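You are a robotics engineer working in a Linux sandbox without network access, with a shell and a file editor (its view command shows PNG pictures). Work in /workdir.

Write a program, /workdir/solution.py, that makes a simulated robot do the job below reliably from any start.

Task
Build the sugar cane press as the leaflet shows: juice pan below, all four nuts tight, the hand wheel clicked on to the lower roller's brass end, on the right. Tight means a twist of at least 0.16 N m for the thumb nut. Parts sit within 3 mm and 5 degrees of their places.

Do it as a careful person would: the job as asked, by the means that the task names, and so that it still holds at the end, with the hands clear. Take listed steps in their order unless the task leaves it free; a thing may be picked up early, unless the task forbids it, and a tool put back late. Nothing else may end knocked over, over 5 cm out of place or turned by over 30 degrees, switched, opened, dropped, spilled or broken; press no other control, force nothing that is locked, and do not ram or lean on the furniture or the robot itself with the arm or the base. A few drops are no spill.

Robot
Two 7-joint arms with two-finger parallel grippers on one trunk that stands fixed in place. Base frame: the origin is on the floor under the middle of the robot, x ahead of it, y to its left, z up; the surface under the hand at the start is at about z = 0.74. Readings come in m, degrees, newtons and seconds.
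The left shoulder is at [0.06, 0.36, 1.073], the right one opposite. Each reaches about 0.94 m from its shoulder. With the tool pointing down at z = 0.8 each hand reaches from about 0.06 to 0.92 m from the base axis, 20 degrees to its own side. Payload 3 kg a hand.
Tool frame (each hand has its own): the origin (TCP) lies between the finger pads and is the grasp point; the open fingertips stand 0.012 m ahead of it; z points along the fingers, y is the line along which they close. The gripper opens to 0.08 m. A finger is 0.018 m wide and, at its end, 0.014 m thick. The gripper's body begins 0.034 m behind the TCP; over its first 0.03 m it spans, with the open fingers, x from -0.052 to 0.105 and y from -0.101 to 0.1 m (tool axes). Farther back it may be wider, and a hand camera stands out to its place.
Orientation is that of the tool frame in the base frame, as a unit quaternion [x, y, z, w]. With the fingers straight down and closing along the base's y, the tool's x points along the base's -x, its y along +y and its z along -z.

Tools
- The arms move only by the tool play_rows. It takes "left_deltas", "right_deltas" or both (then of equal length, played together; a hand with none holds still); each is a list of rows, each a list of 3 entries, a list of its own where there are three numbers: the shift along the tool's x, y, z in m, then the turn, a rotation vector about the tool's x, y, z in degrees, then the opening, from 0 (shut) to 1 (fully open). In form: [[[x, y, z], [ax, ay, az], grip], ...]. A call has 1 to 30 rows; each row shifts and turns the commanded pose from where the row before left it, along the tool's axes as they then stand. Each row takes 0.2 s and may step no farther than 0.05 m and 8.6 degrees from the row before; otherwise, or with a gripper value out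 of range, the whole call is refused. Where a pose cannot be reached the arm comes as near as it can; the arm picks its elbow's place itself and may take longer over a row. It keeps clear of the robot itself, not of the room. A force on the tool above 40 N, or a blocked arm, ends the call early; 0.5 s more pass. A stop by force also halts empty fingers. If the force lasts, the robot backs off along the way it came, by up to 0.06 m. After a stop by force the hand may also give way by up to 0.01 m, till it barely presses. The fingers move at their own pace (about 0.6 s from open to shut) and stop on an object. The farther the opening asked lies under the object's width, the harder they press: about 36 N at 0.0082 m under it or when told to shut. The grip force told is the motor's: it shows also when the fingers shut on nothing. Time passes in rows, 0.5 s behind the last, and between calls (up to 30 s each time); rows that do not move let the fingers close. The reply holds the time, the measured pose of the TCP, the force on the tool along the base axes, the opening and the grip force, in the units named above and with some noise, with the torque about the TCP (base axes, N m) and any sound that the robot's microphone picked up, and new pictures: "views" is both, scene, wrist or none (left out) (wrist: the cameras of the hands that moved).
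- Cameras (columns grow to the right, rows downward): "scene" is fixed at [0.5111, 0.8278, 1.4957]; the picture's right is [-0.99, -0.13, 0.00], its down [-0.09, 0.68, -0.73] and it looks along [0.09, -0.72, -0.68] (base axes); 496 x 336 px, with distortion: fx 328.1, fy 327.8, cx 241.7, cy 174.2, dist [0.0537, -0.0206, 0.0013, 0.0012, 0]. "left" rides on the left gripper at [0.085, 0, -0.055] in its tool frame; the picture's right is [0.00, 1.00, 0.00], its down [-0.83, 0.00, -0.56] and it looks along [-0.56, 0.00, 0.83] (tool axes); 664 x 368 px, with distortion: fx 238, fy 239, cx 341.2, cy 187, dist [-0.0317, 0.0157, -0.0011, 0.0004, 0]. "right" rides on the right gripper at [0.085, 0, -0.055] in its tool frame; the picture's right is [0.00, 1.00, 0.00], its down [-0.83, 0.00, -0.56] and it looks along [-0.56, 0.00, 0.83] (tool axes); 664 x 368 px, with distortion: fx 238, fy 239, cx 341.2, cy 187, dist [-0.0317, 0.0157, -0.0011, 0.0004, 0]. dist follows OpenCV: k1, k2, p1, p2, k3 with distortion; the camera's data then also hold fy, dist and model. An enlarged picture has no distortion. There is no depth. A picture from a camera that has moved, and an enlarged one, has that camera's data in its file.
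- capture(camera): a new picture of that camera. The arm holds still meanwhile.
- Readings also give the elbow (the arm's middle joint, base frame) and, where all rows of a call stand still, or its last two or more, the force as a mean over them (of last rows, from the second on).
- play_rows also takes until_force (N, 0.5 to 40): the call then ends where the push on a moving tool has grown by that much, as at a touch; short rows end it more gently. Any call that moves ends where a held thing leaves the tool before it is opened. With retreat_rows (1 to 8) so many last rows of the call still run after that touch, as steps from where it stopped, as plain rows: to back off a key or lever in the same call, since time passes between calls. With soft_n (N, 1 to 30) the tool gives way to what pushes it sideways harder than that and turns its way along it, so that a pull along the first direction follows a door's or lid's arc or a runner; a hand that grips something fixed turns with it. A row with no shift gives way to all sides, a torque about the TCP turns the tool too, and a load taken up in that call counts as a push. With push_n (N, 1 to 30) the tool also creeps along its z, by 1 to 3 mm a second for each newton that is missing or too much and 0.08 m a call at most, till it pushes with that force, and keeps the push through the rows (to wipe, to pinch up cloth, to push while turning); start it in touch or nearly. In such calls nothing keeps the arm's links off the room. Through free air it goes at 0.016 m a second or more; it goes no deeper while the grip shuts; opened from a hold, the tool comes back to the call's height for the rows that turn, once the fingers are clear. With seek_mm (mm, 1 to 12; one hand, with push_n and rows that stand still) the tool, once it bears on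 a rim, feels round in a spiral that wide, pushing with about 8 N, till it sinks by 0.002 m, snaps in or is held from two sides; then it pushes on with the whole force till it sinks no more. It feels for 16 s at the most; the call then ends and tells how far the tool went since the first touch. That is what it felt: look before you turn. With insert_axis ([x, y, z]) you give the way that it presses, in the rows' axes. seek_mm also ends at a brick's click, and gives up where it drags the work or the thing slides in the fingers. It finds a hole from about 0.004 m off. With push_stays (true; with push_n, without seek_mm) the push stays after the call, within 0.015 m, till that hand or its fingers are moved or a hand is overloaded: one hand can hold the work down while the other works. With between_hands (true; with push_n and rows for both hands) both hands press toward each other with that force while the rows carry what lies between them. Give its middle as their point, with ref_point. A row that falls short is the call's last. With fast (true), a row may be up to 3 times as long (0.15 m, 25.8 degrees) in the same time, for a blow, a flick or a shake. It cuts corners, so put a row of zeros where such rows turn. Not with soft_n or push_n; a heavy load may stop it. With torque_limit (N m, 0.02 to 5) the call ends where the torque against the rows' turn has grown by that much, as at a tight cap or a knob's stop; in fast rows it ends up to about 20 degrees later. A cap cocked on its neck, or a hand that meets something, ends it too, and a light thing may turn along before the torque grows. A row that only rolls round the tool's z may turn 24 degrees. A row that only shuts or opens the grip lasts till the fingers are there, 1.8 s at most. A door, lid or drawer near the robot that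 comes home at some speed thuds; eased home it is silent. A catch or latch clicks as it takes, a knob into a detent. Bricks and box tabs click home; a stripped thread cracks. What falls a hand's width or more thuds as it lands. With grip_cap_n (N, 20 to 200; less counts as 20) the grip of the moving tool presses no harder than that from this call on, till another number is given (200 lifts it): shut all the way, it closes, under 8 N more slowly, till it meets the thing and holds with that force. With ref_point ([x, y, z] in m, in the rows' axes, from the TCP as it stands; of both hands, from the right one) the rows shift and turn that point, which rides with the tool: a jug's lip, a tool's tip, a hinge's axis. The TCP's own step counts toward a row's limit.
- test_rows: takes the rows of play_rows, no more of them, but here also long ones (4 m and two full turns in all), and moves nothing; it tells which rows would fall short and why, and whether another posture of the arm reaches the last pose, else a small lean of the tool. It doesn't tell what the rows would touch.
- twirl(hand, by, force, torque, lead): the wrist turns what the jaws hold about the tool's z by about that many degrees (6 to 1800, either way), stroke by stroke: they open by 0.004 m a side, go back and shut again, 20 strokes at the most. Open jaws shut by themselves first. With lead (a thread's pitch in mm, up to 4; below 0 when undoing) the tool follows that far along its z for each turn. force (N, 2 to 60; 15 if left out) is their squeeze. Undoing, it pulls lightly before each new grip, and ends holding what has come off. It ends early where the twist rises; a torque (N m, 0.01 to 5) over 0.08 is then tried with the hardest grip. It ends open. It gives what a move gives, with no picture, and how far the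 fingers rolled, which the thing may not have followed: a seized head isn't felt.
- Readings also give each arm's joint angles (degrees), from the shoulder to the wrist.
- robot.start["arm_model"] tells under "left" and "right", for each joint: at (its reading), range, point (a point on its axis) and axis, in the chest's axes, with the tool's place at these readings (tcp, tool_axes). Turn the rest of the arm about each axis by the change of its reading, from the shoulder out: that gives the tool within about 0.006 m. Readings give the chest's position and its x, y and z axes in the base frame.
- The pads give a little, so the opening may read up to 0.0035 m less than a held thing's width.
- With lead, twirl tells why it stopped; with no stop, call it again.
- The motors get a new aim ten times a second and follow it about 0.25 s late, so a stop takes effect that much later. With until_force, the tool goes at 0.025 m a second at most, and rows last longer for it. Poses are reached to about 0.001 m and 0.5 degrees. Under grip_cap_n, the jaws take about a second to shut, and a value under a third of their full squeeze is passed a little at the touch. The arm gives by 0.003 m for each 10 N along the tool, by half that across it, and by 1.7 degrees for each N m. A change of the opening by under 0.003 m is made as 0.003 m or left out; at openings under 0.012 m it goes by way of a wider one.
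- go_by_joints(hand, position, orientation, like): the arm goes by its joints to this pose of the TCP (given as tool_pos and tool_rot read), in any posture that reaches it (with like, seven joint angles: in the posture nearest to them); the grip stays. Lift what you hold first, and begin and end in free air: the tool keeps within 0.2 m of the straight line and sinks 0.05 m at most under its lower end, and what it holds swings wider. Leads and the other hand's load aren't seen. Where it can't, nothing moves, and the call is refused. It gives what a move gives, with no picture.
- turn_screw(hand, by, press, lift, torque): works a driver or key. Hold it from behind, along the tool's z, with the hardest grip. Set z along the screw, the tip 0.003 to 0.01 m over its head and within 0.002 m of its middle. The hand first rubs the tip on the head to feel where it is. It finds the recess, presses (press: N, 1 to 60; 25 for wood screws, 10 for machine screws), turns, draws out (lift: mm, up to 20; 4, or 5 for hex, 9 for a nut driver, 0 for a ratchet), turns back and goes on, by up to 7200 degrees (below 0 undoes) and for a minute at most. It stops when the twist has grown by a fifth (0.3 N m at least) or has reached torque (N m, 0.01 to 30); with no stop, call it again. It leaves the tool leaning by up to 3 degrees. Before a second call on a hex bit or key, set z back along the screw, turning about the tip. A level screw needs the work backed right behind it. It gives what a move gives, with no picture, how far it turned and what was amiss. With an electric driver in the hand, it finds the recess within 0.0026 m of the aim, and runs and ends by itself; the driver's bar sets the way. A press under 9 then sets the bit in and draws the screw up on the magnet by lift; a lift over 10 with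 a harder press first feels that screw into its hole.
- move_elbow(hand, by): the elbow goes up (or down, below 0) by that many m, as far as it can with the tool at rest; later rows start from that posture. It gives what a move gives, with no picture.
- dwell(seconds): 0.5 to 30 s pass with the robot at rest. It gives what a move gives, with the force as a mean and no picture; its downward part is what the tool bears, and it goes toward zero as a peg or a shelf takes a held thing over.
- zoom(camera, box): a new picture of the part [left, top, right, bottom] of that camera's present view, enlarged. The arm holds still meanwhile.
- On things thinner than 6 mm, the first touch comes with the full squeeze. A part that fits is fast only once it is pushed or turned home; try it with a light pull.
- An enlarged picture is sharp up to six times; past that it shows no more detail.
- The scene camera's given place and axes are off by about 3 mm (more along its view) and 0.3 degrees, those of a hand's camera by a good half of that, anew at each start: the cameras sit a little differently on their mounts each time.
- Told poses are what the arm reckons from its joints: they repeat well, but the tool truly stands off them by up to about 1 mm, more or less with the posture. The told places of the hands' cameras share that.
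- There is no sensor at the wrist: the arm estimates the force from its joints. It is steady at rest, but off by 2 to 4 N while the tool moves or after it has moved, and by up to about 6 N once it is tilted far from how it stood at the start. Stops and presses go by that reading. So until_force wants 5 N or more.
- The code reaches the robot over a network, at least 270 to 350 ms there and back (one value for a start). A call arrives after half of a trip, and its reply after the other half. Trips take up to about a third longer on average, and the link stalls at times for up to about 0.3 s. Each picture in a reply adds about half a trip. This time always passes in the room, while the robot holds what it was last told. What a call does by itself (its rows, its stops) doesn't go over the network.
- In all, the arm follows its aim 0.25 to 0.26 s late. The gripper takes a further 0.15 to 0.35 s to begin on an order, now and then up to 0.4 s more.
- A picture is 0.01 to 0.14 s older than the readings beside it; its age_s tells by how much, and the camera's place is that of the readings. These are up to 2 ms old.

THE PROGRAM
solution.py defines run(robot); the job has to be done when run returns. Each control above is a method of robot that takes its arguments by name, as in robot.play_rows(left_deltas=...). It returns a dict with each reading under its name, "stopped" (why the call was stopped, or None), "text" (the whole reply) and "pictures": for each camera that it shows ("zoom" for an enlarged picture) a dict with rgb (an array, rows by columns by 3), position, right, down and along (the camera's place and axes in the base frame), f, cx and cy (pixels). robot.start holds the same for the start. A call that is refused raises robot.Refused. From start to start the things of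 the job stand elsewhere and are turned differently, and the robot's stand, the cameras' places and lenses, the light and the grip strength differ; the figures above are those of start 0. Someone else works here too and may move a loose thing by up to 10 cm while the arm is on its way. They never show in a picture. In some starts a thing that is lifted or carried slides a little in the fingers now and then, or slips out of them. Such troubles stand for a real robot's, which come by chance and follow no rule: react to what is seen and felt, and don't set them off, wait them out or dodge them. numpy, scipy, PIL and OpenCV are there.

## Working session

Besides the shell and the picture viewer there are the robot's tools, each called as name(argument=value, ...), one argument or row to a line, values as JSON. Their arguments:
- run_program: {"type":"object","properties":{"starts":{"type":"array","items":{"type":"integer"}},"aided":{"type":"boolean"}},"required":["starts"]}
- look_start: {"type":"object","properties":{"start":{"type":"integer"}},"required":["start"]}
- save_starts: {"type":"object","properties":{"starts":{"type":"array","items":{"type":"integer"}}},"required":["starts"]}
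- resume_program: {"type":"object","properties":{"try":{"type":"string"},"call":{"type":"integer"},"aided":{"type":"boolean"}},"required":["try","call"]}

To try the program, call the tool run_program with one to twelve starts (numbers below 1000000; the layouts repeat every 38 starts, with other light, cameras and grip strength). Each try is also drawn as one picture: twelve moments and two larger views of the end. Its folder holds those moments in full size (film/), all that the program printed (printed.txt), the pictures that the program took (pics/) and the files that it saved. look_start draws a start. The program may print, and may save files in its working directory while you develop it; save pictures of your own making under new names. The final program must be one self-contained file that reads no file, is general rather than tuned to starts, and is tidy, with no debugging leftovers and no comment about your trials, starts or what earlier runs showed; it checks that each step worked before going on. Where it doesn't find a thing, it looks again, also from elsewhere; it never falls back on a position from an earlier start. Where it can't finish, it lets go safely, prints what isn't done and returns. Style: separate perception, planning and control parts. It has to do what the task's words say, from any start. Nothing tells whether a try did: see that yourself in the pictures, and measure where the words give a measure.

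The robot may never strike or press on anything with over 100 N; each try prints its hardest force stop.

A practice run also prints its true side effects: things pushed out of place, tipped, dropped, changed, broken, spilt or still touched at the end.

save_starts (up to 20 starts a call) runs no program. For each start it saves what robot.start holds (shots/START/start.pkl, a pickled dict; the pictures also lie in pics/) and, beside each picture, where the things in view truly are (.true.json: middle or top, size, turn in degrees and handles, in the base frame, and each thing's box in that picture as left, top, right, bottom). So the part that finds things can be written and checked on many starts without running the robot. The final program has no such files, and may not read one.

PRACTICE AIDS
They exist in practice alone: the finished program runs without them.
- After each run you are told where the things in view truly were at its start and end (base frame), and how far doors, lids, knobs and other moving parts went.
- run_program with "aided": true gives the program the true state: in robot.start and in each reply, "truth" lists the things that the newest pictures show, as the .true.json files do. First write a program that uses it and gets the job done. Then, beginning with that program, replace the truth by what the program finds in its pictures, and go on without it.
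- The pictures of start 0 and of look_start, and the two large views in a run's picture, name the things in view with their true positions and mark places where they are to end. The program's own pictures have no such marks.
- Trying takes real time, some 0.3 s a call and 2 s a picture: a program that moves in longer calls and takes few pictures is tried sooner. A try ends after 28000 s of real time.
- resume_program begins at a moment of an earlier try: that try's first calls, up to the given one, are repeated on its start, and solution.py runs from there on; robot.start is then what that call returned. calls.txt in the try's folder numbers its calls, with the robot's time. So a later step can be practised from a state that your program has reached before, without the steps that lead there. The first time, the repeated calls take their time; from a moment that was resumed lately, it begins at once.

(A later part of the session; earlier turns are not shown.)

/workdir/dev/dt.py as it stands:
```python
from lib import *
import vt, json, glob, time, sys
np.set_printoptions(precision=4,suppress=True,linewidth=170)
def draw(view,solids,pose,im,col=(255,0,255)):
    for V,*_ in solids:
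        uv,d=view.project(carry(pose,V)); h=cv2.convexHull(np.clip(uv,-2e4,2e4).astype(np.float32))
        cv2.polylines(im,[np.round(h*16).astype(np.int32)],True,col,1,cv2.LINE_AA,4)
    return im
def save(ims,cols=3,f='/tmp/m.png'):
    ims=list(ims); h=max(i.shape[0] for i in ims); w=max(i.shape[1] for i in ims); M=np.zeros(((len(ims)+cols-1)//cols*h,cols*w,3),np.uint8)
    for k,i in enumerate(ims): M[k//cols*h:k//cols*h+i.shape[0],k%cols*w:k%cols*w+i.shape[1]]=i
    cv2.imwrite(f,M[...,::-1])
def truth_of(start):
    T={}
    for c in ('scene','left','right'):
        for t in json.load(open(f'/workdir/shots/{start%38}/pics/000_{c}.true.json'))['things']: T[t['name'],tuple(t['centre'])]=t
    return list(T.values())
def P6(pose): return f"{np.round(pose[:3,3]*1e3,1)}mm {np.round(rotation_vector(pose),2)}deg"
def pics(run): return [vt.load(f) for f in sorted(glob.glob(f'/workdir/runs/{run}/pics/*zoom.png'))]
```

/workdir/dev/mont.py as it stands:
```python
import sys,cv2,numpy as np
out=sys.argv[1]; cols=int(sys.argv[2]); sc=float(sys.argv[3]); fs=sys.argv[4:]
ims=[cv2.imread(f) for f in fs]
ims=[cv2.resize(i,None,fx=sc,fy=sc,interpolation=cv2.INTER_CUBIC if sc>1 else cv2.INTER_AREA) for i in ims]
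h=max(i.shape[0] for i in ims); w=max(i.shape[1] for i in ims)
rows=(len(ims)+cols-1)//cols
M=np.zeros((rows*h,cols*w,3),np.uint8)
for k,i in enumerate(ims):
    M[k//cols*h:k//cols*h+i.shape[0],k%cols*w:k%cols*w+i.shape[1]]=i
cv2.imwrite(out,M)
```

run_program(
  starts=[411,412,414,415,418,419,420,421,422,439,455,475],
)

```text
start 411: the program ran to its end; ended at 1295 s after 346 calls; force stops 0; side effects: none; picture: runs/052_start411/film.png
truly, at the start (base frame, m): juice pan middle [0.786, -0.329, 0.755], turned 86.0 degrees; bottom bearing middle [0.499, 0.431, 0.751], turned -17.0 degrees; bottom bearing middle [0.649, 0.383, 0.751], turned 5.0 degrees; spacer bearing middle [0.635, 0.254, 0.765], turned -65.0 degrees; spacer bearing middle [0.552, 0.285, 0.765], turned -163.0 degrees; clamp bearing middle [0.589, 0.177, 0.756], turned 79.0 degrees; clamp bearing middle [0.593, -0.137, 0.756], turned 70.0 degrees; drive roller middle [0.735, 0.264, 0.77], turned -180.0 degrees; plain roller middle [0.815, 0.278, 0.77], turned -180.0 degrees; thumb nut middle [0.528, 0.022, 0.748], turned -140.0 degrees; thumb nut middle [0.524, -0.041, 0.748], turned 128.0 degrees; thumb nut middle [0.569, -0.266, 0.748], turned 177.0 degrees; thumb nut middle [0.569, -0.315, 0.748], turned 138.0 degrees; hand wheel middle [0.786, -0.139, 0.805], turned 89.0 degrees
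truly, at the end (base frame, m): juice pan middle [0.706, 0.04, 0.767], turned 90.0 degrees; bottom bearing middle [0.707, 0.103, 0.821], turned -90.0 degrees; bottom bearing middle [0.708, -0.023, 0.821], turned 90.0 degrees; spacer bearing middle [0.707, 0.103, 0.857], turned -90.0 degrees; spacer bearing middle [0.707, -0.023, 0.857], turned 90.0 degrees; clamp bearing middle [0.707, 0.102, 0.898], turned 90.0 degrees; clamp bearing middle [0.707, -0.023, 0.898], turned 90.0 degrees; drive roller middle [0.707, 0.027, 0.832], turned -180.0 degrees; plain roller middle [0.708, 0.04, 0.882], turned -180.0 degrees; thumb nut middle [0.737, -0.022, 0.923], turned -146.0 degrees; thumb nut middle [0.737, 0.102, 0.923], turned 158.0 degrees; thumb nut middle [0.677, -0.022, 0.923], turned -143.0 degrees; thumb nut middle [0.677, 0.102, 0.923], turned 172.0 degrees; hand wheel middle [0.707, -0.057, 0.831], turned 1.0 degrees; clay lid middle [0.522, 0.76, 0.757], turned -90.0 degrees; clay lid middle [0.612, 0.69, 0.757], turned -90.0 degrees
Trouble: the clamp bearing is not where it was.
The press is built.

start 412: the program ran to its end; ended at 1344 s after 353 calls; force stops 0; side effects: none; picture: runs/052_start412/film.png
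truly, at the start (base frame, m): juice pan middle [0.624, -0.385, 0.755], turned 56.0 degrees; bottom bearing middle [0.646, 0.389, 0.751], turned 82.0 degrees; bottom bearing middle [0.442, 0.255, 0.751], turned 82.0 degrees; spacer bearing middle [0.463, 0.402, 0.765], turned -41.0 degrees; spacer bearing middle [0.49, -0.051, 0.765], turned 8.0 degrees; clamp bearing middle [0.462, 0.145, 0.756], turned -164.0 degrees; clamp bearing middle [0.668, -0.099, 0.756], turned 93.0 degrees; drive roller middle [0.567, 0.216, 0.77], turned 178.0 degrees; plain roller middle [0.647, 0.227, 0.77], turned 178.0 degrees; thumb nut middle [0.417, -0.026, 0.748], turned 169.0 degrees; thumb nut middle [0.419, -0.088, 0.748], turned -96.0 degrees; thumb nut middle [0.429, -0.247, 0.748], turned -61.0 degrees; thumb nut middle [0.552, -0.219, 0.748], turned 20.0 degrees; hand wheel middle [0.662, -0.181, 0.805], turned 101.0 degrees; roller rest middle [0.605, 0.228, 0.748], turned -92.0 degrees; wheel holder middle [0.661, -0.177, 0.757], turned -79.0 degrees
truly, at the end (base frame, m): juice pan middle [0.608, 0.04, 0.767], turned 90.0 degrees; bottom bearing middle [0.607, 0.103, 0.821], turned 90.0 degrees; bottom bearing middle [0.607, -0.023, 0.821], turned 90.0 degrees; spacer bearing middle [0.607, -0.023, 0.857], turned -90.0 degrees; spacer bearing middle [0.607, 0.103, 0.857], turned -90.0 degrees; clamp bearing middle [0.607, -0.023, 0.898], turned 90.0 degrees; clamp bearing middle [0.607, 0.102, 0.898], turned -90.0 degrees; drive roller middle [0.607, 0.028, 0.832], turned 180.0 degrees; plain roller middle [0.607, 0.04, 0.882], turned 180.0 degrees; thumb nut middle [0.577, 0.102, 0.923], turned -171.0 degrees; thumb nut middle [0.637, 0.102, 0.923], turned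 -69.0 degrees; thumb nut middle [0.637, -0.022, 0.923], turned -22.0 degrees; thumb nut middle [0.577, -0.022, 0.923], turned 39.0 degrees; hand wheel middle [0.607, -0.057, 0.831], turned 33.0 degrees; clay lid middle [0.422, 0.76, 0.757], turned -90.0 degrees; clay lid middle [0.512, 0.69, 0.757], turned -90.0 degrees
The press is built.

start 414: the program ran to its end; ended at 1548 s after 423 calls; force stops 0; side effects: none; picture: runs/052_start414/film.png
truly, at the start (base frame, m): juice pan middle [0.722, -0.379, 0.755], turned -10.0 degrees; bottom bearing middle [0.576, 0.265, 0.751], turned 99.0 degrees; bottom bearing middle [0.906, 0.123, 0.751], turned 171.0 degrees; spacer bearing middle [0.771, 0.388, 0.765], turned 119.0 degrees; spacer bearing middle [0.596, 0.11, 0.765], turned -20.0 degrees; clamp bearing middle [0.588, 0.005, 0.756], turned -136.0 degrees; clamp bearing middle [0.724, -0.193, 0.756], turned -173.0 degrees; drive roller middle [0.727, 0.194, 0.77], turned 168.0 degrees; plain roller middle [0.808, 0.19, 0.77], turned 168.0 degrees; thumb nut middle [0.595, -0.065, 0.748], turned -169.0 degrees; thumb nut middle [0.65, -0.192, 0.748], turned -165.0 degrees; thumb nut middle [0.555, -0.318, 0.748], turned -153.0 degrees; thumb nut middle [0.535, -0.25, 0.748], turned 119.0 degrees; hand wheel middle [0.835, -0.231, 0.805], turned 64.0 degrees
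truly, at the end (base frame, m): juice pan middle [0.758, -0.01, 0.767], turned -90.0 degrees; bottom bearing middle [0.756, -0.073, 0.821], turned 90.0 degrees; bottom bearing middle [0.757, 0.053, 0.821], turned -90.0 degrees; spacer bearing middle [0.757, 0.053, 0.857], turned 90.0 degrees; spacer bearing middle [0.757, -0.073, 0.857], turned 90.0 degrees; clamp bearing middle [0.757, -0.072, 0.898], turned -90.0 degrees; clamp bearing middle [0.756, 0.053, 0.898], turned -90.0 degrees; drive roller middle [0.756, -0.023, 0.832], turned 0.0 degrees; plain roller middle [0.756, -0.01, 0.882], turned 0.0 degrees; thumb nut middle [0.787, -0.072, 0.923], turned -172.0 degrees; thumb nut middle [0.727, -0.072, 0.923], turned -157.0 degrees; thumb nut middle [0.727, 0.052, 0.923], turned -133.0 degrees; thumb nut middle [0.787, 0.052, 0.923], turned 146.0 degrees; hand wheel middle [0.756, -0.108, 0.831], turned 105.0 degrees; clay lid middle [0.572, 0.71, 0.757], turned -90.0 degrees; clay lid middle [0.572, 0.8, 0.757], turned -90.0 degrees
Trouble: the fingers missed the juice pan.
The press is built.

start 415: the program ran to its end; ended at 1288 s after 357 calls; force stops 0; side effects: none; picture: runs/052_start415/film.png
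truly, at the start (base frame, m): juice pan middle [0.688, -0.384, 0.755], turned 97.0 degrees; bottom bearing middle [0.531, 0.28, 0.751], turned -137.0 degrees; bottom bearing middle [0.667, 0.417, 0.751], turned 133.0 degrees; spacer bearing middle [0.476, 0.429, 0.765], turned -147.0 degrees; spacer bearing middle [0.488, 0.01, 0.765], turned -154.0 degrees; clamp bearing middle [0.53, 0.161, 0.756], turned 84.0 degrees; clamp bearing middle [0.815, 0.187, 0.756], turned 165.0 degrees; drive roller middle [0.626, 0.165, 0.77], turned 171.0 degrees; plain roller middle [0.707, 0.165, 0.77], turned 171.0 degrees; thumb nut middle [0.491, -0.073, 0.748], turned -156.0 degrees; thumb nut middle [0.503, -0.176, 0.748], turned 63.0 degrees; thumb nut middle [0.497, -0.248, 0.748], turned 91.0 degrees; thumb nut middle [0.493, -0.424, 0.748], turned -25.0 degrees; hand wheel middle [0.644, -0.215, 0.805], turned 100.0 degrees; roller rest middle [0.666, 0.172, 0.748], turned -99.0 degrees; wheel holder middle [0.643, -0.211, 0.757], turned -80.0 degrees
truly, at the end (base frame, m): juice pan middle [0.657, -0.011, 0.767], turned 90.0 degrees; bottom bearing middle [0.658, 0.053, 0.821], turned 90.0 degrees; bottom bearing middle [0.657, -0.073, 0.821], turned 90.0 degrees; spacer bearing middle [0.658, 0.053, 0.857], turned -90.0 degrees; spacer bearing middle [0.657, -0.073, 0.857], turned 90.0 degrees; clamp bearing middle [0.657, -0.072, 0.898], turned 90.0 degrees; clamp bearing middle [0.656, 0.053, 0.898], turned 90.0 degrees; drive roller middle [0.657, -0.023, 0.832], turned 180.0 degrees; plain roller middle [0.657, -0.011, 0.882], turned -180.0 degrees; thumb nut middle [0.627, -0.072, 0.923], turned -142.0 degrees; thumb nut middle [0.687, -0.072, 0.923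], turned 66.0 degrees; thumb nut middle [0.687, 0.052, 0.923], turned 112.0 degrees; hand wheel middle [0.657, -0.107, 0.831], turned 180.0 degrees; clay lid middle [0.472, 0.71, 0.757], turned -90.0 degrees; clay lid middle [0.472, 0.8, 0.757], turned -90.0 degrees; clay lid middle [0.562, 0.64, 0.757], turned -90.0 degrees
Trouble: the bottom bearing has shifted in the fingers.
Trouble: the bottom bearing has shifted in the fingers.
The press is built.

start 418: the program ran to its end; ended at 1308 s after 338 calls; force stops 0; side effects: none; picture: runs/052_start418/film.png
truly, at the start (base frame, m): juice pan middle [0.738, -0.286, 0.755], turned 87.0 degrees; bottom bearing middle [0.53, 0.339, 0.751], turned 8.0 degrees; bottom bearing middle [0.607, 0.463, 0.751], turned 43.0 degrees; spacer bearing middle [0.548, 0.247, 0.765], turned 96.0 degrees; spacer bearing middle [0.611, 0.352, 0.765], turned 100.0 degrees; clamp bearing middle [0.539, 0.15, 0.756], turned 153.0 degrees; clamp bearing middle [0.558, -0.095, 0.756], turned 110.0 degrees; drive roller middle [0.734, 0.241, 0.77], turned 157.0 degrees; plain roller middle [0.812, 0.221, 0.77], turned 157.0 degrees; thumb nut middle [0.514, -0.03, 0.748], turned 162.0 degrees; thumb nut middle [0.663, -0.112, 0.748], turned -61.0 degrees; thumb nut middle [0.559, -0.201, 0.748], turned 154.0 degrees; thumb nut middle [0.664, -0.178, 0.748], turned -177.0 degrees; hand wheel middle [0.799, -0.146, 0.805], turned 105.0 degrees; roller rest middle [0.774, 0.238, 0.748], turned -113.0 degrees
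truly, at the end (base frame, m): juice pan middle [0.708, 0.04, 0.767], turned 90.0 degrees; bottom bearing middle [0.707, -0.023, 0.821], turned 90.0 degrees; bottom bearing middle [0.707, 0.103, 0.821], turned -90.0 degrees; spacer bearing middle [0.707, -0.023, 0.857], turned 90.0 degrees; spacer bearing middle [0.707, 0.103, 0.857], turned 90.0 degrees; clamp bearing middle [0.707, 0.103, 0.898], turned 90.0 degrees; clamp bearing middle [0.707, -0.023, 0.898], turned 90.0 degrees; drive roller middle [0.707, 0.027, 0.832], turned 180.0 degrees; plain roller middle [0.708, 0.04, 0.882], turned 180.0 degrees; thumb nut middle [0.677, -0.022, 0.923], turned 172.0 degrees; thumb nut middle [0.677, 0.102, 0.923], turned -97.0 degrees; thumb nut middle [0.737, 0.102, 0.923], turned -176.0 degrees; thumb nut middle [0.737, -0.022, 0.923], turned -157.0 degrees; hand wheel middle [0.707, -0.058, 0.831], turned 1.0 degrees; clay lid middle [0.522, 0.76, 0.757], turned -90.0 degrees; clay lid middle [0.612, 0.69, 0.757], turned -90.0 degrees
The press is built.

start 419: the program ran to its end; ended at 1297 s after 342 calls; force stops 0; side effects: none; picture: runs/052_start419/film.png
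truly, at the start (base frame, m): juice pan middle [0.684, -0.167, 0.755], turned -106.0 degrees; bottom bearing middle [0.593, 0.495, 0.751], turned 146.0 degrees; bottom bearing middle [0.391, 0.187, 0.751], turned -44.0 degrees; spacer bearing middle [0.674, 0.232, 0.765], turned -85.0 degrees; spacer bearing middle [0.425, 0.404, 0.765], turned 172.0 degrees; clamp bearing middle [0.67, 0.018, 0.756], turned 148.0 degrees; clamp bearing middle [0.405, 0.096, 0.756], turned 69.0 degrees; drive roller middle [0.498, 0.274, 0.77], turned 172.0 degrees; plain roller middle [0.579, 0.275, 0.77], turned 172.0 degrees; thumb nut middle [0.347, -0.019, 0.748], turned 163.0 degrees; thumb nut middle [0.35, -0.133, 0.748], turned -132.0 degrees; thumb nut middle [0.548, -0.202, 0.748], turned -177.0 degrees; thumb nut middle [0.382, -0.273, 0.748], turned -62.0 degrees; hand wheel middle [0.487, -0.073, 0.805], turned 101.0 degrees; leaflet middle [0.849, 0.184, 0.873], turned -90.0 degrees; roller rest middle [0.538, 0.282, 0.748], turned -98.0 degrees
truly, at the end (base frame, m): juice pan middle [0.557, 0.09, 0.767], turned -90.0 degrees; bottom bearing middle [0.557, 0.027, 0.821], turned 90.0 degrees; bottom bearing middle [0.557, 0.153, 0.821], turned -90.0 degrees; spacer bearing middle [0.557, 0.027, 0.857], turned -90.0 degrees; spacer bearing middle [0.557, 0.153, 0.857], turned 90.0 degrees; clamp bearing middle [0.556, 0.151, 0.898], turned 90.0 degrees; clamp bearing middle [0.557, 0.028, 0.898], turned 90.0 degrees; drive roller middle [0.556, 0.077, 0.832], turned 180.0 degrees; plain roller middle [0.557, 0.09, 0.882], turned -180.0 degrees; thumb nut middle [0.527, 0.152, 0.923], turned -165.0 degrees; thumb nut middle [0.527, 0.028, 0.923], turned -104.0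 degrees; thumb nut middle [0.587, 0.028, 0.923], turned -157.0 degrees; thumb nut middle [0.587, 0.152, 0.923], turned -23.0 degrees; hand wheel middle [0.556, -0.007, 0.831], turned 179.0 degrees; clay lid middle [0.462, 0.74, 0.757], turned -90.0 degrees; clay lid middle [0.372, 0.81, 0.757], turned -90.0 degrees
The press is built.

start 420: the program ran to its end; ended at 1383 s after 377 calls; force stops 0; side effects: none; picture: runs/052_start420/film.png
truly, at the start (base frame, m): juice pan middle [0.696, -0.327, 0.755], turned 95.0 degrees; bottom bearing middle [0.64, 0.482, 0.751], turned 90.0 degrees; bottom bearing middle [0.566, 0.386, 0.751], turned -80.0 degrees; spacer bearing middle [0.533, 0.218, 0.765], turned 106.0 degrees; spacer bearing middle [0.825, 0.142, 0.765], turned 25.0 degrees; clamp bearing middle [0.518, 0.144, 0.756], turned 54.0 degrees; clamp bearing middle [0.545, -0.116, 0.756], turned -96.0 degrees; drive roller middle [0.709, 0.283, 0.77], turned -166.0 degrees; plain roller middle [0.783, 0.314, 0.77], turned -166.0 degrees; thumb nut middle [0.53, 0.013, 0.748], turned 123.0 degrees; thumb nut middle [0.514, -0.042, 0.748], turned 25.0 degrees; thumb nut middle [0.579, -0.176, 0.748], turned -68.0 degrees; thumb nut middle [0.522, -0.229, 0.748], turned 155.0 degrees; hand wheel middle [0.773, -0.2, 0.805], turned 125.0 degrees; roller rest middle [0.742, 0.304, 0.748], turned -76.0 degrees
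truly, at the end (base frame, m): juice pan middle [0.707, 0.039, 0.767], turned 90.0 degrees; bottom bearing middle [0.708, 0.103, 0.821], turned 90.0 degrees; bottom bearing middle [0.707, -0.023, 0.821], turned 90.0 degrees; spacer bearing middle [0.707, -0.023, 0.857], turned 90.0 degrees; spacer bearing middle [0.708, 0.103, 0.857], turned 90.0 degrees; clamp bearing middle [0.708, 0.102, 0.898], turned 90.0 degrees; clamp bearing middle [0.707, -0.023, 0.898], turned -90.0 degrees; drive roller middle [0.707, 0.027, 0.832], turned 180.0 degrees; plain roller middle [0.708, 0.04, 0.882], turned 180.0 degrees; thumb nut middle [0.737, -0.022, 0.923], turned 112.0 degrees; thumb nut middle [0.677, -0.022, 0.923], turned 22.0 degrees; thumb nut middle [0.737, 0.102, 0.923], turned -42.0 degrees; thumb nut middle [0.677, 0.102, 0.923], turned -174.0 degrees; hand wheel middle [0.707, -0.058, 0.831], turned 11.0 degrees; clay lid middle [0.522, 0.76, 0.757], turned -90.0 degrees; clay lid middle [0.612, 0.69, 0.757], turned -90.0 degrees
Trouble: the bottom bearing is not where it was.
The press is built.

start 421: the program ran to its end; ended at 1364 s after 358 calls; force stops 0; side effects: none; picture: runs/052_start421/film.png
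truly, at the start (base frame, m): juice pan middle [0.634, -0.285, 0.755], turned -53.0 degrees; bottom bearing middle [0.572, 0.362, 0.751], turned -160.0 degrees; bottom bearing middle [0.463, 0.421, 0.751], turned 1.0 degrees; spacer bearing middle [0.554, 0.116, 0.765], turned -6.0 degrees; spacer bearing middle [0.451, 0.254, 0.765], turned -17.0 degrees; clamp bearing middle [0.472, 0.15, 0.756], turned -46.0 degrees; clamp bearing middle [0.569, -0.138, 0.756], turned -31.0 degrees; drive roller middle [0.678, 0.369, 0.77], turned 161.0 degrees; plain roller middle [0.758, 0.356, 0.77], turned 161.0 degrees; thumb nut middle [0.493, 0.024, 0.748], turned 148.0 degrees; thumb nut middle [0.48, -0.132, 0.748], turned -157.0 degrees; thumb nut middle [0.519, -0.06, 0.748], turned -44.0 degrees; thumb nut middle [0.508, -0.225, 0.748], turned -175.0 degrees; hand wheel middle [0.753, -0.111, 0.805], turned 113.0 degrees; roller rest middle [0.718, 0.369, 0.748], turned -109.0 degrees; wheel holder middle [0.752, -0.107, 0.757], turned -67.0 degrees
truly, at the end (base frame, m): juice pan middle [0.658, 0.089, 0.767], turned 90.0 degrees; bottom bearing middle [0.657, 0.027, 0.821], turned -90.0 degrees; bottom bearing middle [0.657, 0.153, 0.821], turned -90.0 degrees; spacer bearing middle [0.657, 0.027, 0.857], turned -90.0 degrees; spacer bearing middle [0.657, 0.153, 0.857], turned 90.0 degrees; clamp bearing middle [0.657, 0.152, 0.898], turned -90.0 degrees; clamp bearing middle [0.657, 0.027, 0.898], turned -90.0 degrees; drive roller middle [0.658, 0.077, 0.832], turned -180.0 degrees; plain roller middle [0.657, 0.09, 0.882], turned 180.0 degrees; thumb nut middle [0.627, 0.152, 0.923], turned 167.0 degrees; thumb nut middle [0.687, 0.028, 0.923], turned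 -138.0 degrees; thumb nut middle [0.687, 0.152, 0.923], turned -21.0 degrees; thumb nut middle [0.627, 0.028, 0.923], turned -159.0 degrees; hand wheel middle [0.658, -0.007, 0.831], turned 3.0 degrees; clay lid middle [0.472, 0.81, 0.757], turned -90.0 degrees; clay lid middle [0.562, 0.74, 0.757], turned -90.0 degrees
The press is built.

start 422: the program ran to its end; ended at 1390 s after 365 calls; force stops 0; side effects: none; picture: runs/052_start422/film.png
truly, at the start (base frame, m): juice pan middle [0.731, -0.249, 0.755], turned -94.0 degrees; bottom bearing middle [0.438, 0.298, 0.751], turned 27.0 degrees; bottom bearing middle [0.618, 0.59, 0.751], turned -82.0 degrees; spacer bearing middle [0.542, 0.35, 0.765], turned -52.0 degrees; spacer bearing middle [0.68, 0.482, 0.765], turned 91.0 degrees; clamp bearing middle [0.5, 0.16, 0.756], turned 35.0 degrees; clamp bearing middle [0.626, 0.206, 0.756], turned -64.0 degrees; drive roller middle [0.629, 0.337, 0.77], turned 180.0 degrees; plain roller middle [0.709, 0.35, 0.77], turned 180.0 degrees; thumb nut middle [0.52, 0.016, 0.748], turned 119.0 degrees; thumb nut middle [0.556, -0.194, 0.748], turned 75.0 degrees; thumb nut middle [0.478, -0.133, 0.748], turned -38.0 degrees; thumb nut middle [0.593, -0.25, 0.748], turned -31.0 degrees; hand wheel middle [0.667, -0.121, 0.805], turned 117.0 degrees; wheel holder middle [0.665, -0.117, 0.757], turned -63.0 degrees
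truly, at the end (base frame, m): juice pan middle [0.656, 0.091, 0.767], turned -90.0 degrees; bottom bearing middle [0.658, 0.153, 0.821], turned 90.0 degrees; bottom bearing middle [0.658, 0.027, 0.821], turned 90.0 degrees; spacer bearing middle [0.657, 0.027, 0.857], turned -90.0 degrees; spacer bearing middle [0.657, 0.153, 0.857], turned 90.0 degrees; clamp bearing middle [0.657, 0.028, 0.898], turned 90.0 degrees; clamp bearing middle [0.657, 0.153, 0.898], turned 90.0 degrees; drive roller middle [0.657, 0.077, 0.832], turned 0.0 degrees; plain roller middle [0.658, 0.09, 0.882], turned -180.0 degrees; thumb nut middle [0.687, 0.152, 0.923], turned 134.0 degrees; thumb nut middle [0.627, 0.028, 0.923], turned 85.0 degrees; thumb nut middle [0.687, 0.028, 0.923], turned -22.0 degrees; thumb nut middle [0.627, 0.152, 0.923], turned 24.0 degrees; hand wheel middle [0.657, -0.007, 0.831], turned 14.0 degrees; clay lid middle [0.472, 0.81, 0.757], turned -90.0 degrees; clay lid middle [0.562, 0.74, 0.757], turned -90.0 degrees
The press is built.

start 439: the program ran to its end; ended at 1353 s after 388 calls; force stops 0; side effects: none; picture: runs/052_start439/film.png
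truly, at the start (base frame, m): juice pan middle [0.625, -0.252, 0.755], turned 60.0 degrees; bottom bearing middle [0.554, 0.533, 0.751], turned -132.0 degrees; bottom bearing middle [0.486, 0.375, 0.751], turned 132.0 degrees; spacer bearing middle [0.495, 0.272, 0.765], turned 14.0 degrees; spacer bearing middle [0.438, 0.098, 0.765], turned -175.0 degrees; clamp bearing middle [0.499, -0.031, 0.756], turned 82.0 degrees; clamp bearing middle [0.769, 0.235, 0.756], turned 22.0 degrees; drive roller middle [0.632, 0.364, 0.77], turned -176.0 degrees; plain roller middle [0.711, 0.384, 0.77], turned -176.0 degrees; thumb nut middle [0.705, -0.01, 0.748], turned -167.0 degrees; thumb nut middle [0.59, -0.063, 0.748], turned 71.0 degrees; thumb nut middle [0.566, -0.131, 0.748], turned 98.0 degrees; thumb nut middle [0.474, -0.199, 0.748], turned 102.0 degrees; hand wheel middle [0.696, -0.104, 0.805], turned 107.0 degrees; wheel holder middle [0.695, -0.1, 0.757], turned -73.0 degrees; roller rest middle [0.669, 0.38, 0.748], turned -85.0 degrees
truly, at the end (base frame, m): juice pan middle [0.657, 0.14, 0.767], turned 90.0 degrees; bottom bearing middle [0.658, 0.203, 0.821], turned 90.0 degrees; bottom bearing middle [0.658, 0.077, 0.821], turned 90.0 degrees; spacer bearing middle [0.658, 0.203, 0.857], turned 90.0 degrees; spacer bearing middle [0.658, 0.077, 0.857], turned -90.0 degrees; clamp bearing middle [0.658, 0.078, 0.898], turned 90.0 degrees; clamp bearing middle [0.658, 0.202, 0.898], turned -90.0 degrees; drive roller middle [0.658, 0.127, 0.832], turned -180.0 degrees; plain roller middle [0.658, 0.14, 0.882], turned -180.0 degrees; thumb nut middle [0.627, 0.202, 0.923], turned 111.0 degrees; thumb nut middle [0.627, 0.078, 0.923], turned 91.0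 degrees; thumb nut middle [0.687, 0.078, 0.923], turned 112.0 degrees; thumb nut middle [0.687, 0.202, 0.923], turned 137.0 degrees; hand wheel middle [0.658, 0.043, 0.831], turned 180.0 degrees; clay lid middle [0.472, 0.86, 0.757], turned -90.0 degrees; clay lid middle [0.562, 0.79, 0.757], turned -90.0 degrees
The press is built.

start 455: the program ran to its end; ended at 1465 s after 421 calls; force stops 0; side effects: none; picture: runs/052_start455/film.png
truly, at the start (base frame, m): juice pan middle [0.702, -0.186, 0.755], turned -163.0 degrees; bottom bearing middle [0.731, 0.392, 0.751], turned -102.0 degrees; bottom bearing middle [0.469, 0.374, 0.751], turned -172.0 degrees; spacer bearing middle [0.465, 0.165, 0.765], turned 146.0 degrees; spacer bearing middle [0.748, 0.287, 0.765], turned -10.0 degrees; clamp bearing middle [0.625, 0.52, 0.756], turned 106.0 degrees; clamp bearing middle [0.517, -0.009, 0.756], turned -122.0 degrees; drive roller middle [0.545, 0.36, 0.77], turned 178.0 degrees; plain roller middle [0.625, 0.37, 0.77], turned 178.0 degrees; thumb nut middle [0.635, -0.027, 0.748], turned -2.0 degrees; thumb nut middle [0.448, 0.068, 0.748], turned -112.0 degrees; thumb nut middle [0.588, -0.067, 0.748], turned -83.0 degrees; thumb nut middle [0.522, -0.122, 0.748], turned 119.0 degrees; hand wheel middle [0.728, -0.033, 0.805], turned 90.0 degrees; roller rest middle [0.583, 0.372, 0.748], turned -92.0 degrees; wheel holder middle [0.728, -0.029, 0.757], turned -90.0 degrees
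truly, at the end (base frame, m): juice pan middle [0.657, 0.14, 0.767], turned 90.0 degrees; bottom bearing middle [0.658, 0.077, 0.821], turned -90.0 degrees; bottom bearing middle [0.657, 0.203, 0.821], turned -90.0 degrees; spacer bearing middle [0.657, 0.203, 0.857], turned -90.0 degrees; spacer bearing middle [0.657, 0.077, 0.857], turned -90.0 degrees; clamp bearing middle [0.658, 0.203, 0.898], turned 90.0 degrees; clamp bearing middle [0.657, 0.077, 0.898], turned -90.0 degrees; drive roller middle [0.658, 0.128, 0.832], turned 180.0 degrees; plain roller middle [0.658, 0.14, 0.882], turned -180.0 degrees; thumb nut middle [0.627, 0.202, 0.923], turned -143.0 degrees; thumb nut middle [0.627, 0.078, 0.923], turned -120.0 degrees; thumb nut middle [0.687, 0.202, 0.923], turned -68.0 degrees; thumb nut middle [0.687, 0.078, 0.923], turned 146.0 degrees; hand wheel middle [0.658, 0.044, 0.831], turned 1.0 degrees; clay lid middle [0.472, 0.86, 0.757], turned -90.0 degrees; clay lid middle [0.562, 0.79, 0.757], turned -90.0 degrees
Trouble: the spacer bearing is not where it was.
Trouble: the thumb nut slipped.
Trouble: there is no room for the left wrist.
The press is built.

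start 475: the program ran to its end; ended at 1269 s after 328 calls; force stops 0; side effects: none; picture: runs/052_start475/film.png
truly, at the start (base frame, m): juice pan middle [0.642, -0.374, 0.755], turned -115.0 degrees; bottom bearing middle [0.383, 0.349, 0.751], turned -2.0 degrees; bottom bearing middle [0.369, 0.237, 0.751], turned -24.0 degrees; spacer bearing middle [0.604, 0.147, 0.765], turned 81.0 degrees; spacer bearing middle [0.444, 0.331, 0.765], turned 27.0 degrees; clamp bearing middle [0.437, 0.13, 0.756], turned -178.0 degrees; clamp bearing middle [0.632, -0.16, 0.756], turned 5.0 degrees; drive roller middle [0.569, 0.269, 0.77], turned 179.0 degrees; plain roller middle [0.649, 0.281, 0.77], turned 179.0 degrees; thumb nut middle [0.36, 0.048, 0.748], turned 26.0 degrees; thumb nut middle [0.338, -0.08, 0.748], turned -143.0 degrees; thumb nut middle [0.485, -0.241, 0.748], turned -57.0 degrees; thumb nut middle [0.419, -0.368, 0.748], turned 70.0 degrees; hand wheel middle [0.456, -0.163, 0.805], turned 81.0 degrees; wheel holder middle [0.457, -0.159, 0.757], turned -99.0 degrees; roller rest middle [0.607, 0.282, 0.748], turned -91.0 degrees
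truly, at the end (base frame, m): juice pan middle [0.556, -0.01, 0.767], turned -90.0 degrees; bottom bearing middle [0.558, 0.053, 0.821], turned -90.0 degrees; bottom bearing middle [0.557, -0.073, 0.821], turned -90.0 degrees; spacer bearing middle [0.557, 0.053, 0.857], turned 90.0 degrees; spacer bearing middle [0.558, -0.073, 0.857], turned 90.0 degrees; clamp bearing middle [0.557, -0.072, 0.898], turned 90.0 degrees; clamp bearing middle [0.558, 0.052, 0.898], turned 90.0 degrees; drive roller middle [0.557, -0.023, 0.832], turned -180.0 degrees; plain roller middle [0.558, -0.01, 0.882], turned -180.0 degrees; thumb nut middle [0.527, 0.052, 0.923], turned 112.0 degrees; hand wheel middle [0.558, -0.108, 0.831], turned 152.0 degrees; clay lid middle [0.372, 0.71, 0.757], turned -90.0 degrees; clay lid middle [0.462, 0.64, 0.757], turned -90.0 degrees; clay lid middle [0.462, 0.73, 0.757], turned -90.0 degrees; clay lid middle [0.372, 0.8, 0.757], turned -90.0 degrees; clay mould middle [0.552, 0.62, 0.755], turned -90.0 degrees
The press is built.
```

```bash
cd /workdir; export OMP_NUM_THREADS=1; cat dev/t_skew.py | head -40; ls runs/052_start475/film; for s in 415 475; do echo $s; grep -n twirl runs/052_start$s/calls.txt | awk '{printf "%s ", $1}'; echo; done; cat dev/lastpics.py | head -30
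```

```text
import sys,json,glob,os
sys.path.insert(0,'/workdir/dev')
from lib import *
from PIL import Image
def load(f):
    d=json.load(open(f[:-4]+'.json')); d['rgb']=np.array(Image.open(f).convert('RGB')); return d
for run,pos in [a.split('=') for a in sys.argv[1:]]:
    R='/workdir/runs/'+run
    P=sorted(glob.glob(R+'/pics/*_zoom.png'),key=lambda f:int(os.path.basename(f).split('_')[0]))
    pic=load(P[-1]); wide=load(P[-3])
    v=View(pic,np.eye(4),table_tone(wide['rgb']),0.04)
    pos=np.array(eval(pos)); best=None
    for spin in (0,15,30,45):
      for yaw in (-8,0,8):
        r=fit([v],WHEEL.solids,shift(*pos)@turn(Z,yaw)@turn(Y,spin),(0.003,0.003,0.003,6,10,8),(0.006,0.003,0.0015,0.001))
        if best is None or r.agreement.get('red',0)>best.agreement.get('red',0): best=r
    ax=best.pose[:3,1]
    print(run,'yaw %.1f lean %.1f'%(np.degrees(np.arctan2(-ax[0],ax[1])),np.degrees(np.arcsin(ax[2]))),'spin %.0f'%(np.degrees(np.arctan2(-best.pose[2,0],best.pose[0,0]))%60),((best.pose[:3,3]-pos)*1000).round(1),{k:round(x,2) for k,x in best.agreement.items()})
00_0s.png
01_42s.png
02_69s.png
03_113s.png
04_162s.png
05_202s.png
06_280s.png
07_350s.png
08_584s.png
09_892s.png
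10_1063s.png
11_1269s.png
415
243:243 244:244 247:247 248:248 249:249 265:265 266:266 269:269 270:270 271:271 289:289 290:290 291:291 292:292 293:293 312:312 313:313 316:316 317:317 318:318 
475
213:213 214:214 217:217 218:218 219:219 237:237 238:238 241:241 242:242 243:243 263:263 264:264 265:265 266:266 267:267 286:286 287:287 288:288 289:289 290:290 
from dt import *
run=sorted(glob.glob('/workdir/runs/*'))[-1] if sys.argv[1]=='-' else '/workdir/runs/'+sys.argv[1]
fs=sorted(glob.glob(run+'/pics/*.png'),key=lambda f:int(f.split('/')[-1].split('_')[0]))[-int(sys.argv[2]):]; print([f.split('/')[-1] for f in fs])
k=float(sys.argv[4]) if len(sys.argv)>4 else 1
save([cv2.resize(cv2.imread(f),None,fx=k,fy=k,interpolation=cv2.INTER_AREA)[...,::-1] for f in fs],int(sys.argv[3]) if len(sys.argv)>3 else 2)
```

View /workdir/runs/052_start475/film.png

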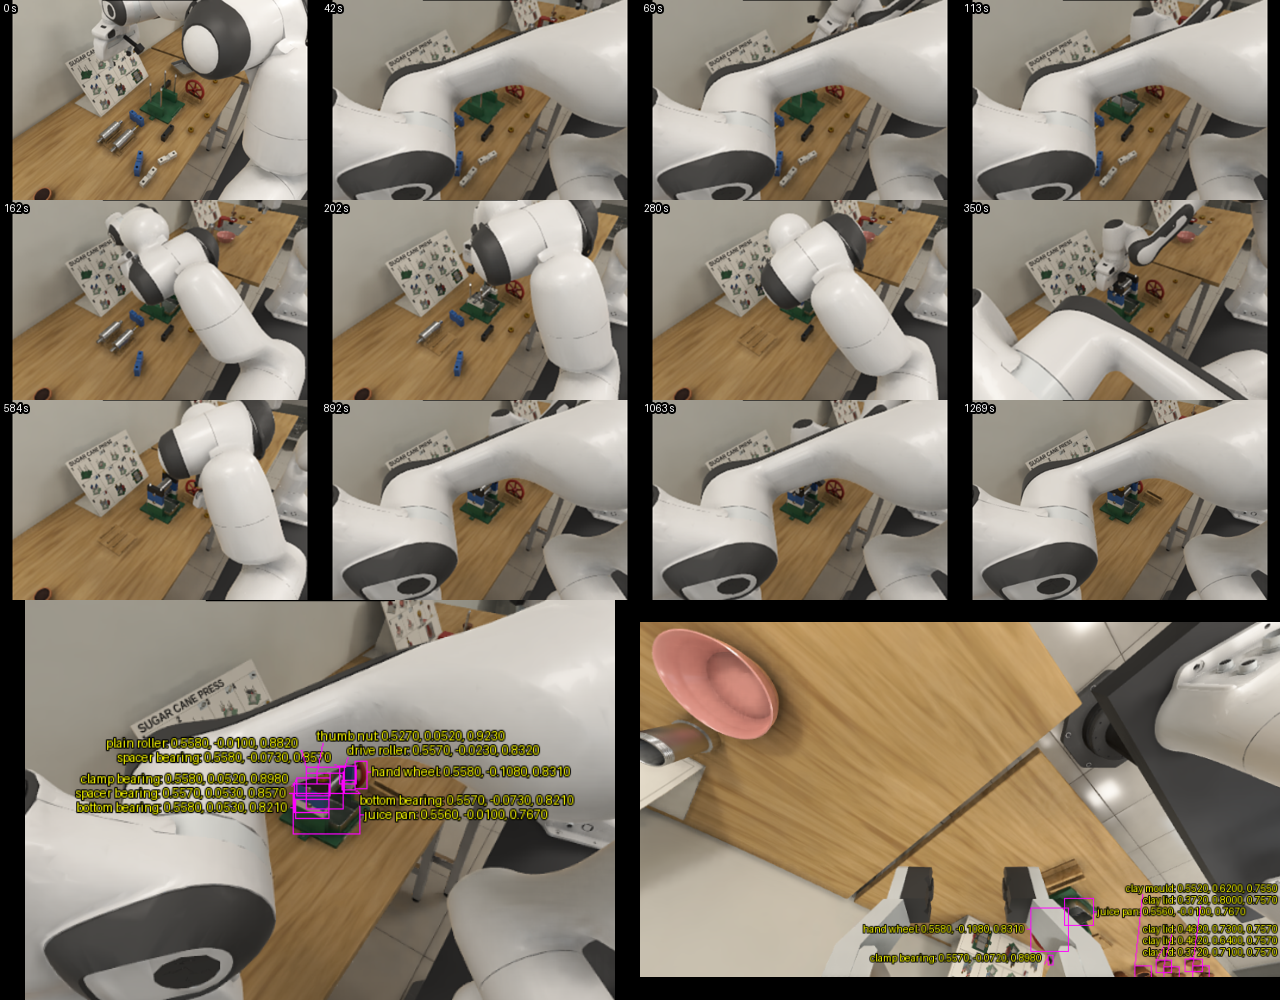

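```bash
cd /workdir; export OMP_NUM_THREADS=1; for s in 415 475; do grep zoom runs/052_start$s/calls.txt | awk '{printf "%s ", $1}' | tr ' ' '\n' | tail -14 | tr '\n' ' '; echo; done
python dev/pic.py 052_start475 5 0.5 221 245 269 292 328 2>&1 | tail -1; cp /tmp/m.png /tmp/m475.png
python dev/t_skew.py 052_start411=0.707,-0.057,0.831 052_start412=0.607,-0.057,0.831 052_start414=0.756,-0.108,0.831 052_start415=0.657,-0.107,0.831 052_start418=0.707,-0.058,0.831 052_start419=0.556,-0.007,0.831 052_start420=0.707,-0.058,0.831 052_start421=0.658,-0.007,0.831 052_start422=0.657,-0.007,0.831 052_start439=0.658,0.043,0.831 052_start455=0.658,0.044,0.831 052_start475=0.558,-0.108,0.831; cat dev/pic.py
```

```text
236 251 254 261 273 276 283 295 300 307 320 323 330 355 
206 221 226 233 245 250 257 269 272 279 292 295 302 326 
052_start411 yaw 0.4 lean -0.6 spin 27 [-0.2  0.8  1.4] {'brass': 0.85, 'red': 0.69}
052_start412 yaw -0.5 lean -0.5 spin 28 [-0.1  3.5 -1.4] {'brass': 0.85, 'red': 0.71}
052_start414 yaw 0.1 lean 0.4 spin 0 [ 2.  -1.4  3.1] {'brass': 0.98, 'red': 0.93}
052_start415 yaw -0.3 lean -0.5 spin 28 [0.4 3.  1.3] {'brass': 0.9, 'red': 0.68}
052_start418 yaw -0.0 lean -0.6 spin 29 [-0.3  1.5  6.1] {'brass': 0.83, 'red': 0.68}
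052_start419 yaw -0.0 lean -0.6 spin 4 [-0.2  3.1  3.4] {'brass': 0.85, 'red': 0.64}
052_start420 yaw -0.6 lean 0.5 spin 60 [ 2.  -3.2  2.2] {'brass': 0.9, 'red': 0.87}
052_start421 yaw -0.1 lean -1.2 spin 59 [-2.3  2.2  3.2] {'brass': 0.3, 'red': 0.66}
052_start422 yaw -0.2 lean -1.1 spin 58 [-2.2  2.5 -0.1] {'brass': 0.88, 'red': 0.69}
052_start439 yaw 0.3 lean -0.4 spin 29 [0.9 2.9 2.3] {'brass': 0.75, 'red': 0.75}
052_start455 yaw -0.3 lean -0.7 spin 60 [0.5 1.6 3.9] {'brass': 0.87, 'red': 0.63}
052_start475 yaw 0.1 lean -0.3 spin 29 [-2.2  1.2  0.2] {'brass': 0.82, 'red': 0.81}
# pic.py RUN cols scale call... (or file names) -> /tmp/m.png
import sys,re,glob,os,subprocess
def table(R):
    z=[int(re.match(r'\d+',l).group()) for l in open(f'{R}/calls.txt') if re.match(r'\d+',l) and l.split()[-1]=='zoom']
    p=sorted(glob.glob(f'{R}/pics/*_zoom.png'),key=lambda f:int(os.path.basename(f).split('_')[0]))
    return dict(zip(z[len(z)-len(p):],p))
if __name__=='__main__':
    R='/workdir/runs/'+sys.argv[1]; T=table(R)
    if len(sys.argv)<3: print(list(T)); sys.exit()
    fs=[T[min(T,key=lambda n:abs(n-int(a)))] if a.isdigit() else f'{R}/{a}' for a in sys.argv[4:]]
    if os.path.exists('/tmp/m.png'): os.remove('/tmp/m.png')
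    subprocess.run(['python','/workdir/dev/mont.py','/tmp/m.png',sys.argv[2],sys.argv[3],*fs])
```

```bash
cd /workdir; export OMP_NUM_THREADS=1; python dev/pic.py 052_start415 5 0.5 251 273 295 320 355 2>&1 | tail -1; python - <<'E'
from PIL import Image
a,b=Image.open('/tmp/m475.png'),Image.open('/tmp/m.png')
m=Image.new('RGB',(max(a.width,b.width),a.height+b.height)); m.paste(a,(0,0)); m.paste(b,(0,a.height)); m.save('/tmp/m2.png'); print(m.size)
E
for s in 411 412 414 415 418 419 420 421 422 439 455 475; do echo $s $(grep -c twirl runs/052_start$s/calls.txt) $(cat runs/052_start$s/printed.txt | tr '\n' '|'); done; cmp solution.py dev/solution_v5.py && cmp solution.py runs/052_start475/solution.py && echo same
```

```text
(1660, 370)
411 20 Trouble: the clamp bearing is not where it was.|The press is built.|
412 21 The press is built.|
414 22 Trouble: the fingers missed the juice pan.|The press is built.|
415 20 Trouble: the bottom bearing has shifted in the fingers.|Trouble: the bottom bearing has shifted in the fingers.|The press is built.|
418 21 The press is built.|
419 20 The press is built.|
420 22 Trouble: the bottom bearing is not where it was.|The press is built.|
421 21 The press is built.|
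422 21 The press is built.|
439 22 The press is built.|
455 20 Trouble: the spacer bearing is not where it was.|Trouble: the thumb nut slipped.|Trouble: there is no room for the left wrist.|The press is built.|
475 20 The press is built.|
same
```

View /tmp/m2.png

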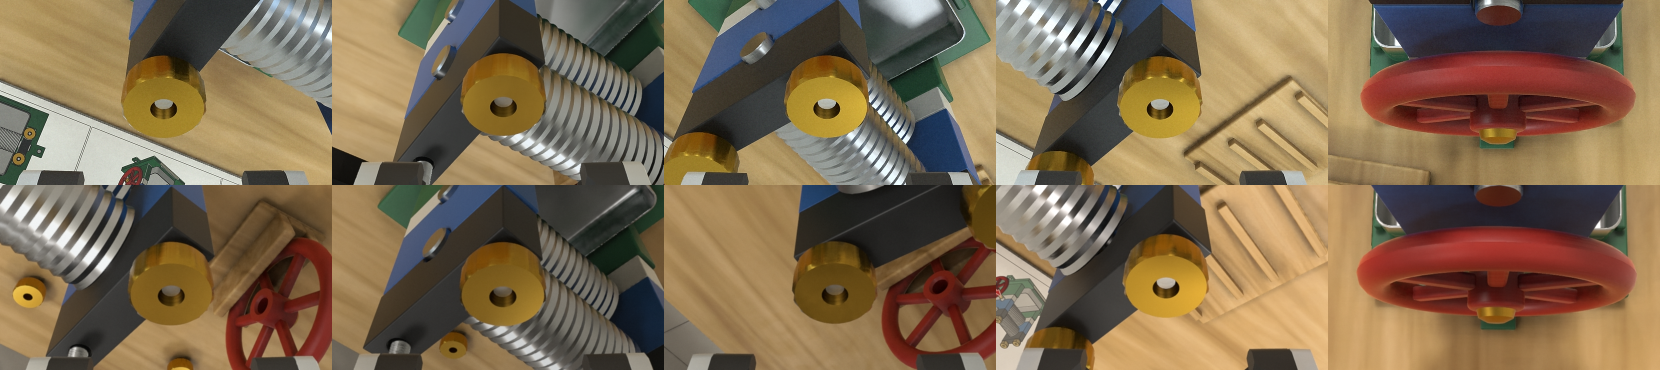

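```bash
cd /workdir; export OMP_NUM_THREADS=1; sed -n 42,75p runs/052_start414/calls.txt | awk '{printf "%s:%s ", $1,$4}'; echo; awk '{printf "%s:%s ", $1,substr($4,1,2)}' runs/052_start455/calls.txt | tr ' ' '\n' | grep -E 'zo|tw|go' | tr '\n' ' '; echo; python dev/pic.py 052_start414 4 0.5 43 46 55 58 62 66 70 74 2>&1 | tail -1
```

```text
42:zoom 43:play_rows 44:play_rows 45:play_rows 46:play_rows 47:play_rows 48:test_rows 49:play_rows 50:zoom 51:test_rows 52:play_rows 53:zoom 54:test_rows 55:play_rows 56:zoom 57:test_rows 58:play_rows 59:zoom 60:play_rows 61:play_rows 62:play_rows 63:play_rows 64:test_rows 65:play_rows 66:play_rows 67:play_rows 68:play_rows 69:play_rows 70:play_rows 71:zoom 72:play_rows 73:play_rows 74:play_rows 75:play_rows 
5:zo 9:zo 13:zo 17:zo 20:zo 23:zo 29:zo 33:zo 37:zo 40:zo 43:zo 46:zo 58:zo 63:zo 70:zo 76:zo 79:zo 88:zo 91:zo 94:zo 101:go 104:zo 110:zo 113:zo 125:zo 128:zo 135:zo 141:zo 144:zo 149:zo 152:zo 155:zo 160:zo 167:zo 173:zo 178:zo 193:zo 196:zo 203:zo 209:zo 212:zo 219:zo 225:zo 228:zo 235:zo 242:tw 243:tw 244:tw 245:tw 246:tw 248:zo 253:go 256:zo 263:zo 269:tw 272:tw 275:tw 276:tw 277:tw 279:zo 284:zo 291:zo 297:tw 298:tw 299:tw 302:tw 303:tw 305:zo 310:zo 317:zo 323:zo 326:zo 329:zo 332:zo 343:zo 351:zo 355:zo 358:zo 361:zo 368:zo 372:tw 375:tw 376:tw 379:tw 380:tw 382:zo 387:zo 394:zo 419:zo 
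```

View /tmp/m.png

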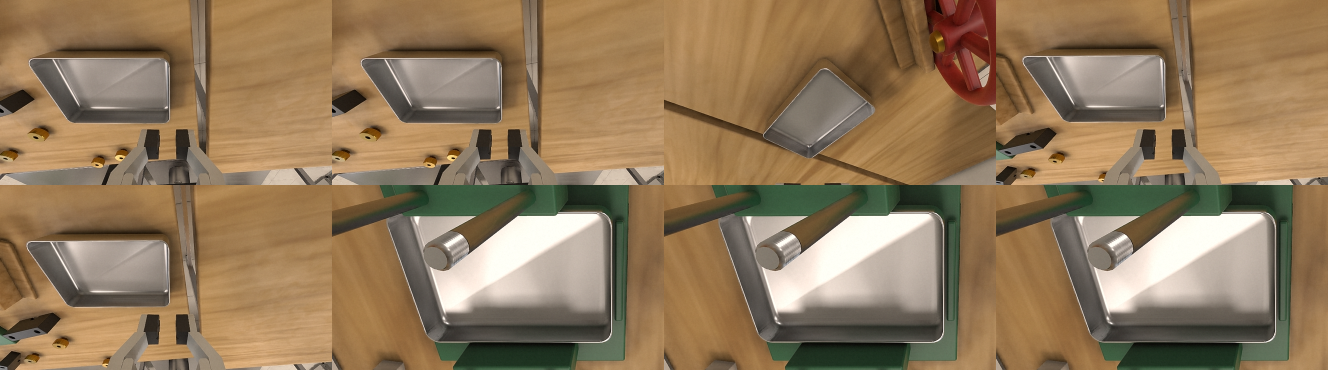

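```bash
cd /workdir; export OMP_NUM_THREADS=1; python dev/pic.py 052_start455 4 0.5 310 317 323 326 329 332 343 351 355 361 368 382 2>&1 | tail -1
```

```text
(no output)
```

View /tmp/m.png

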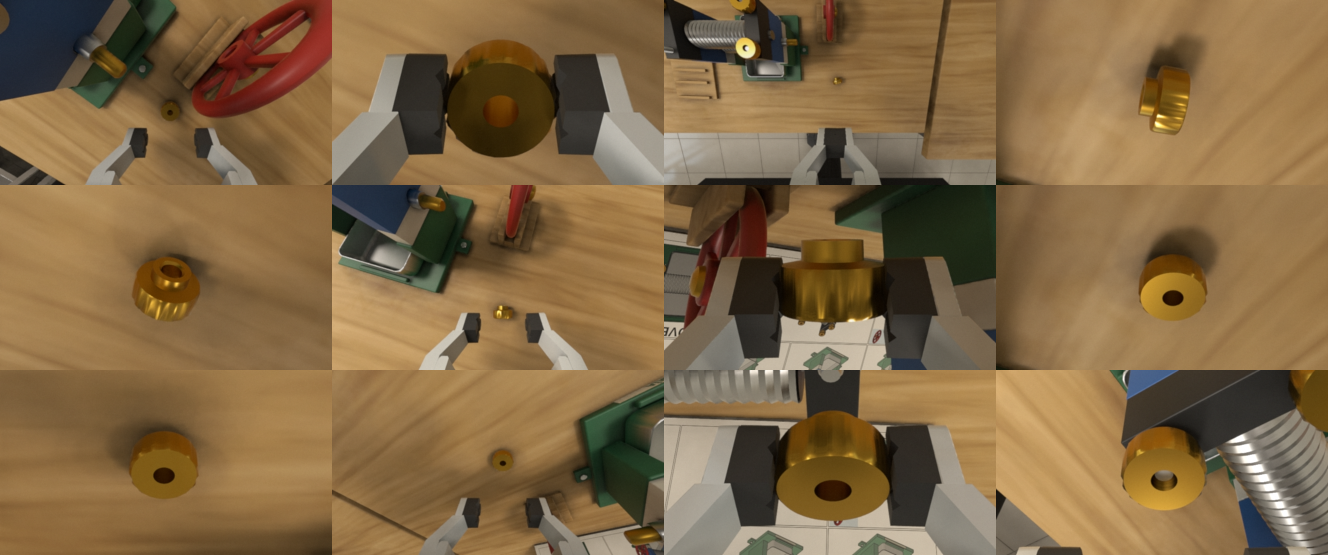

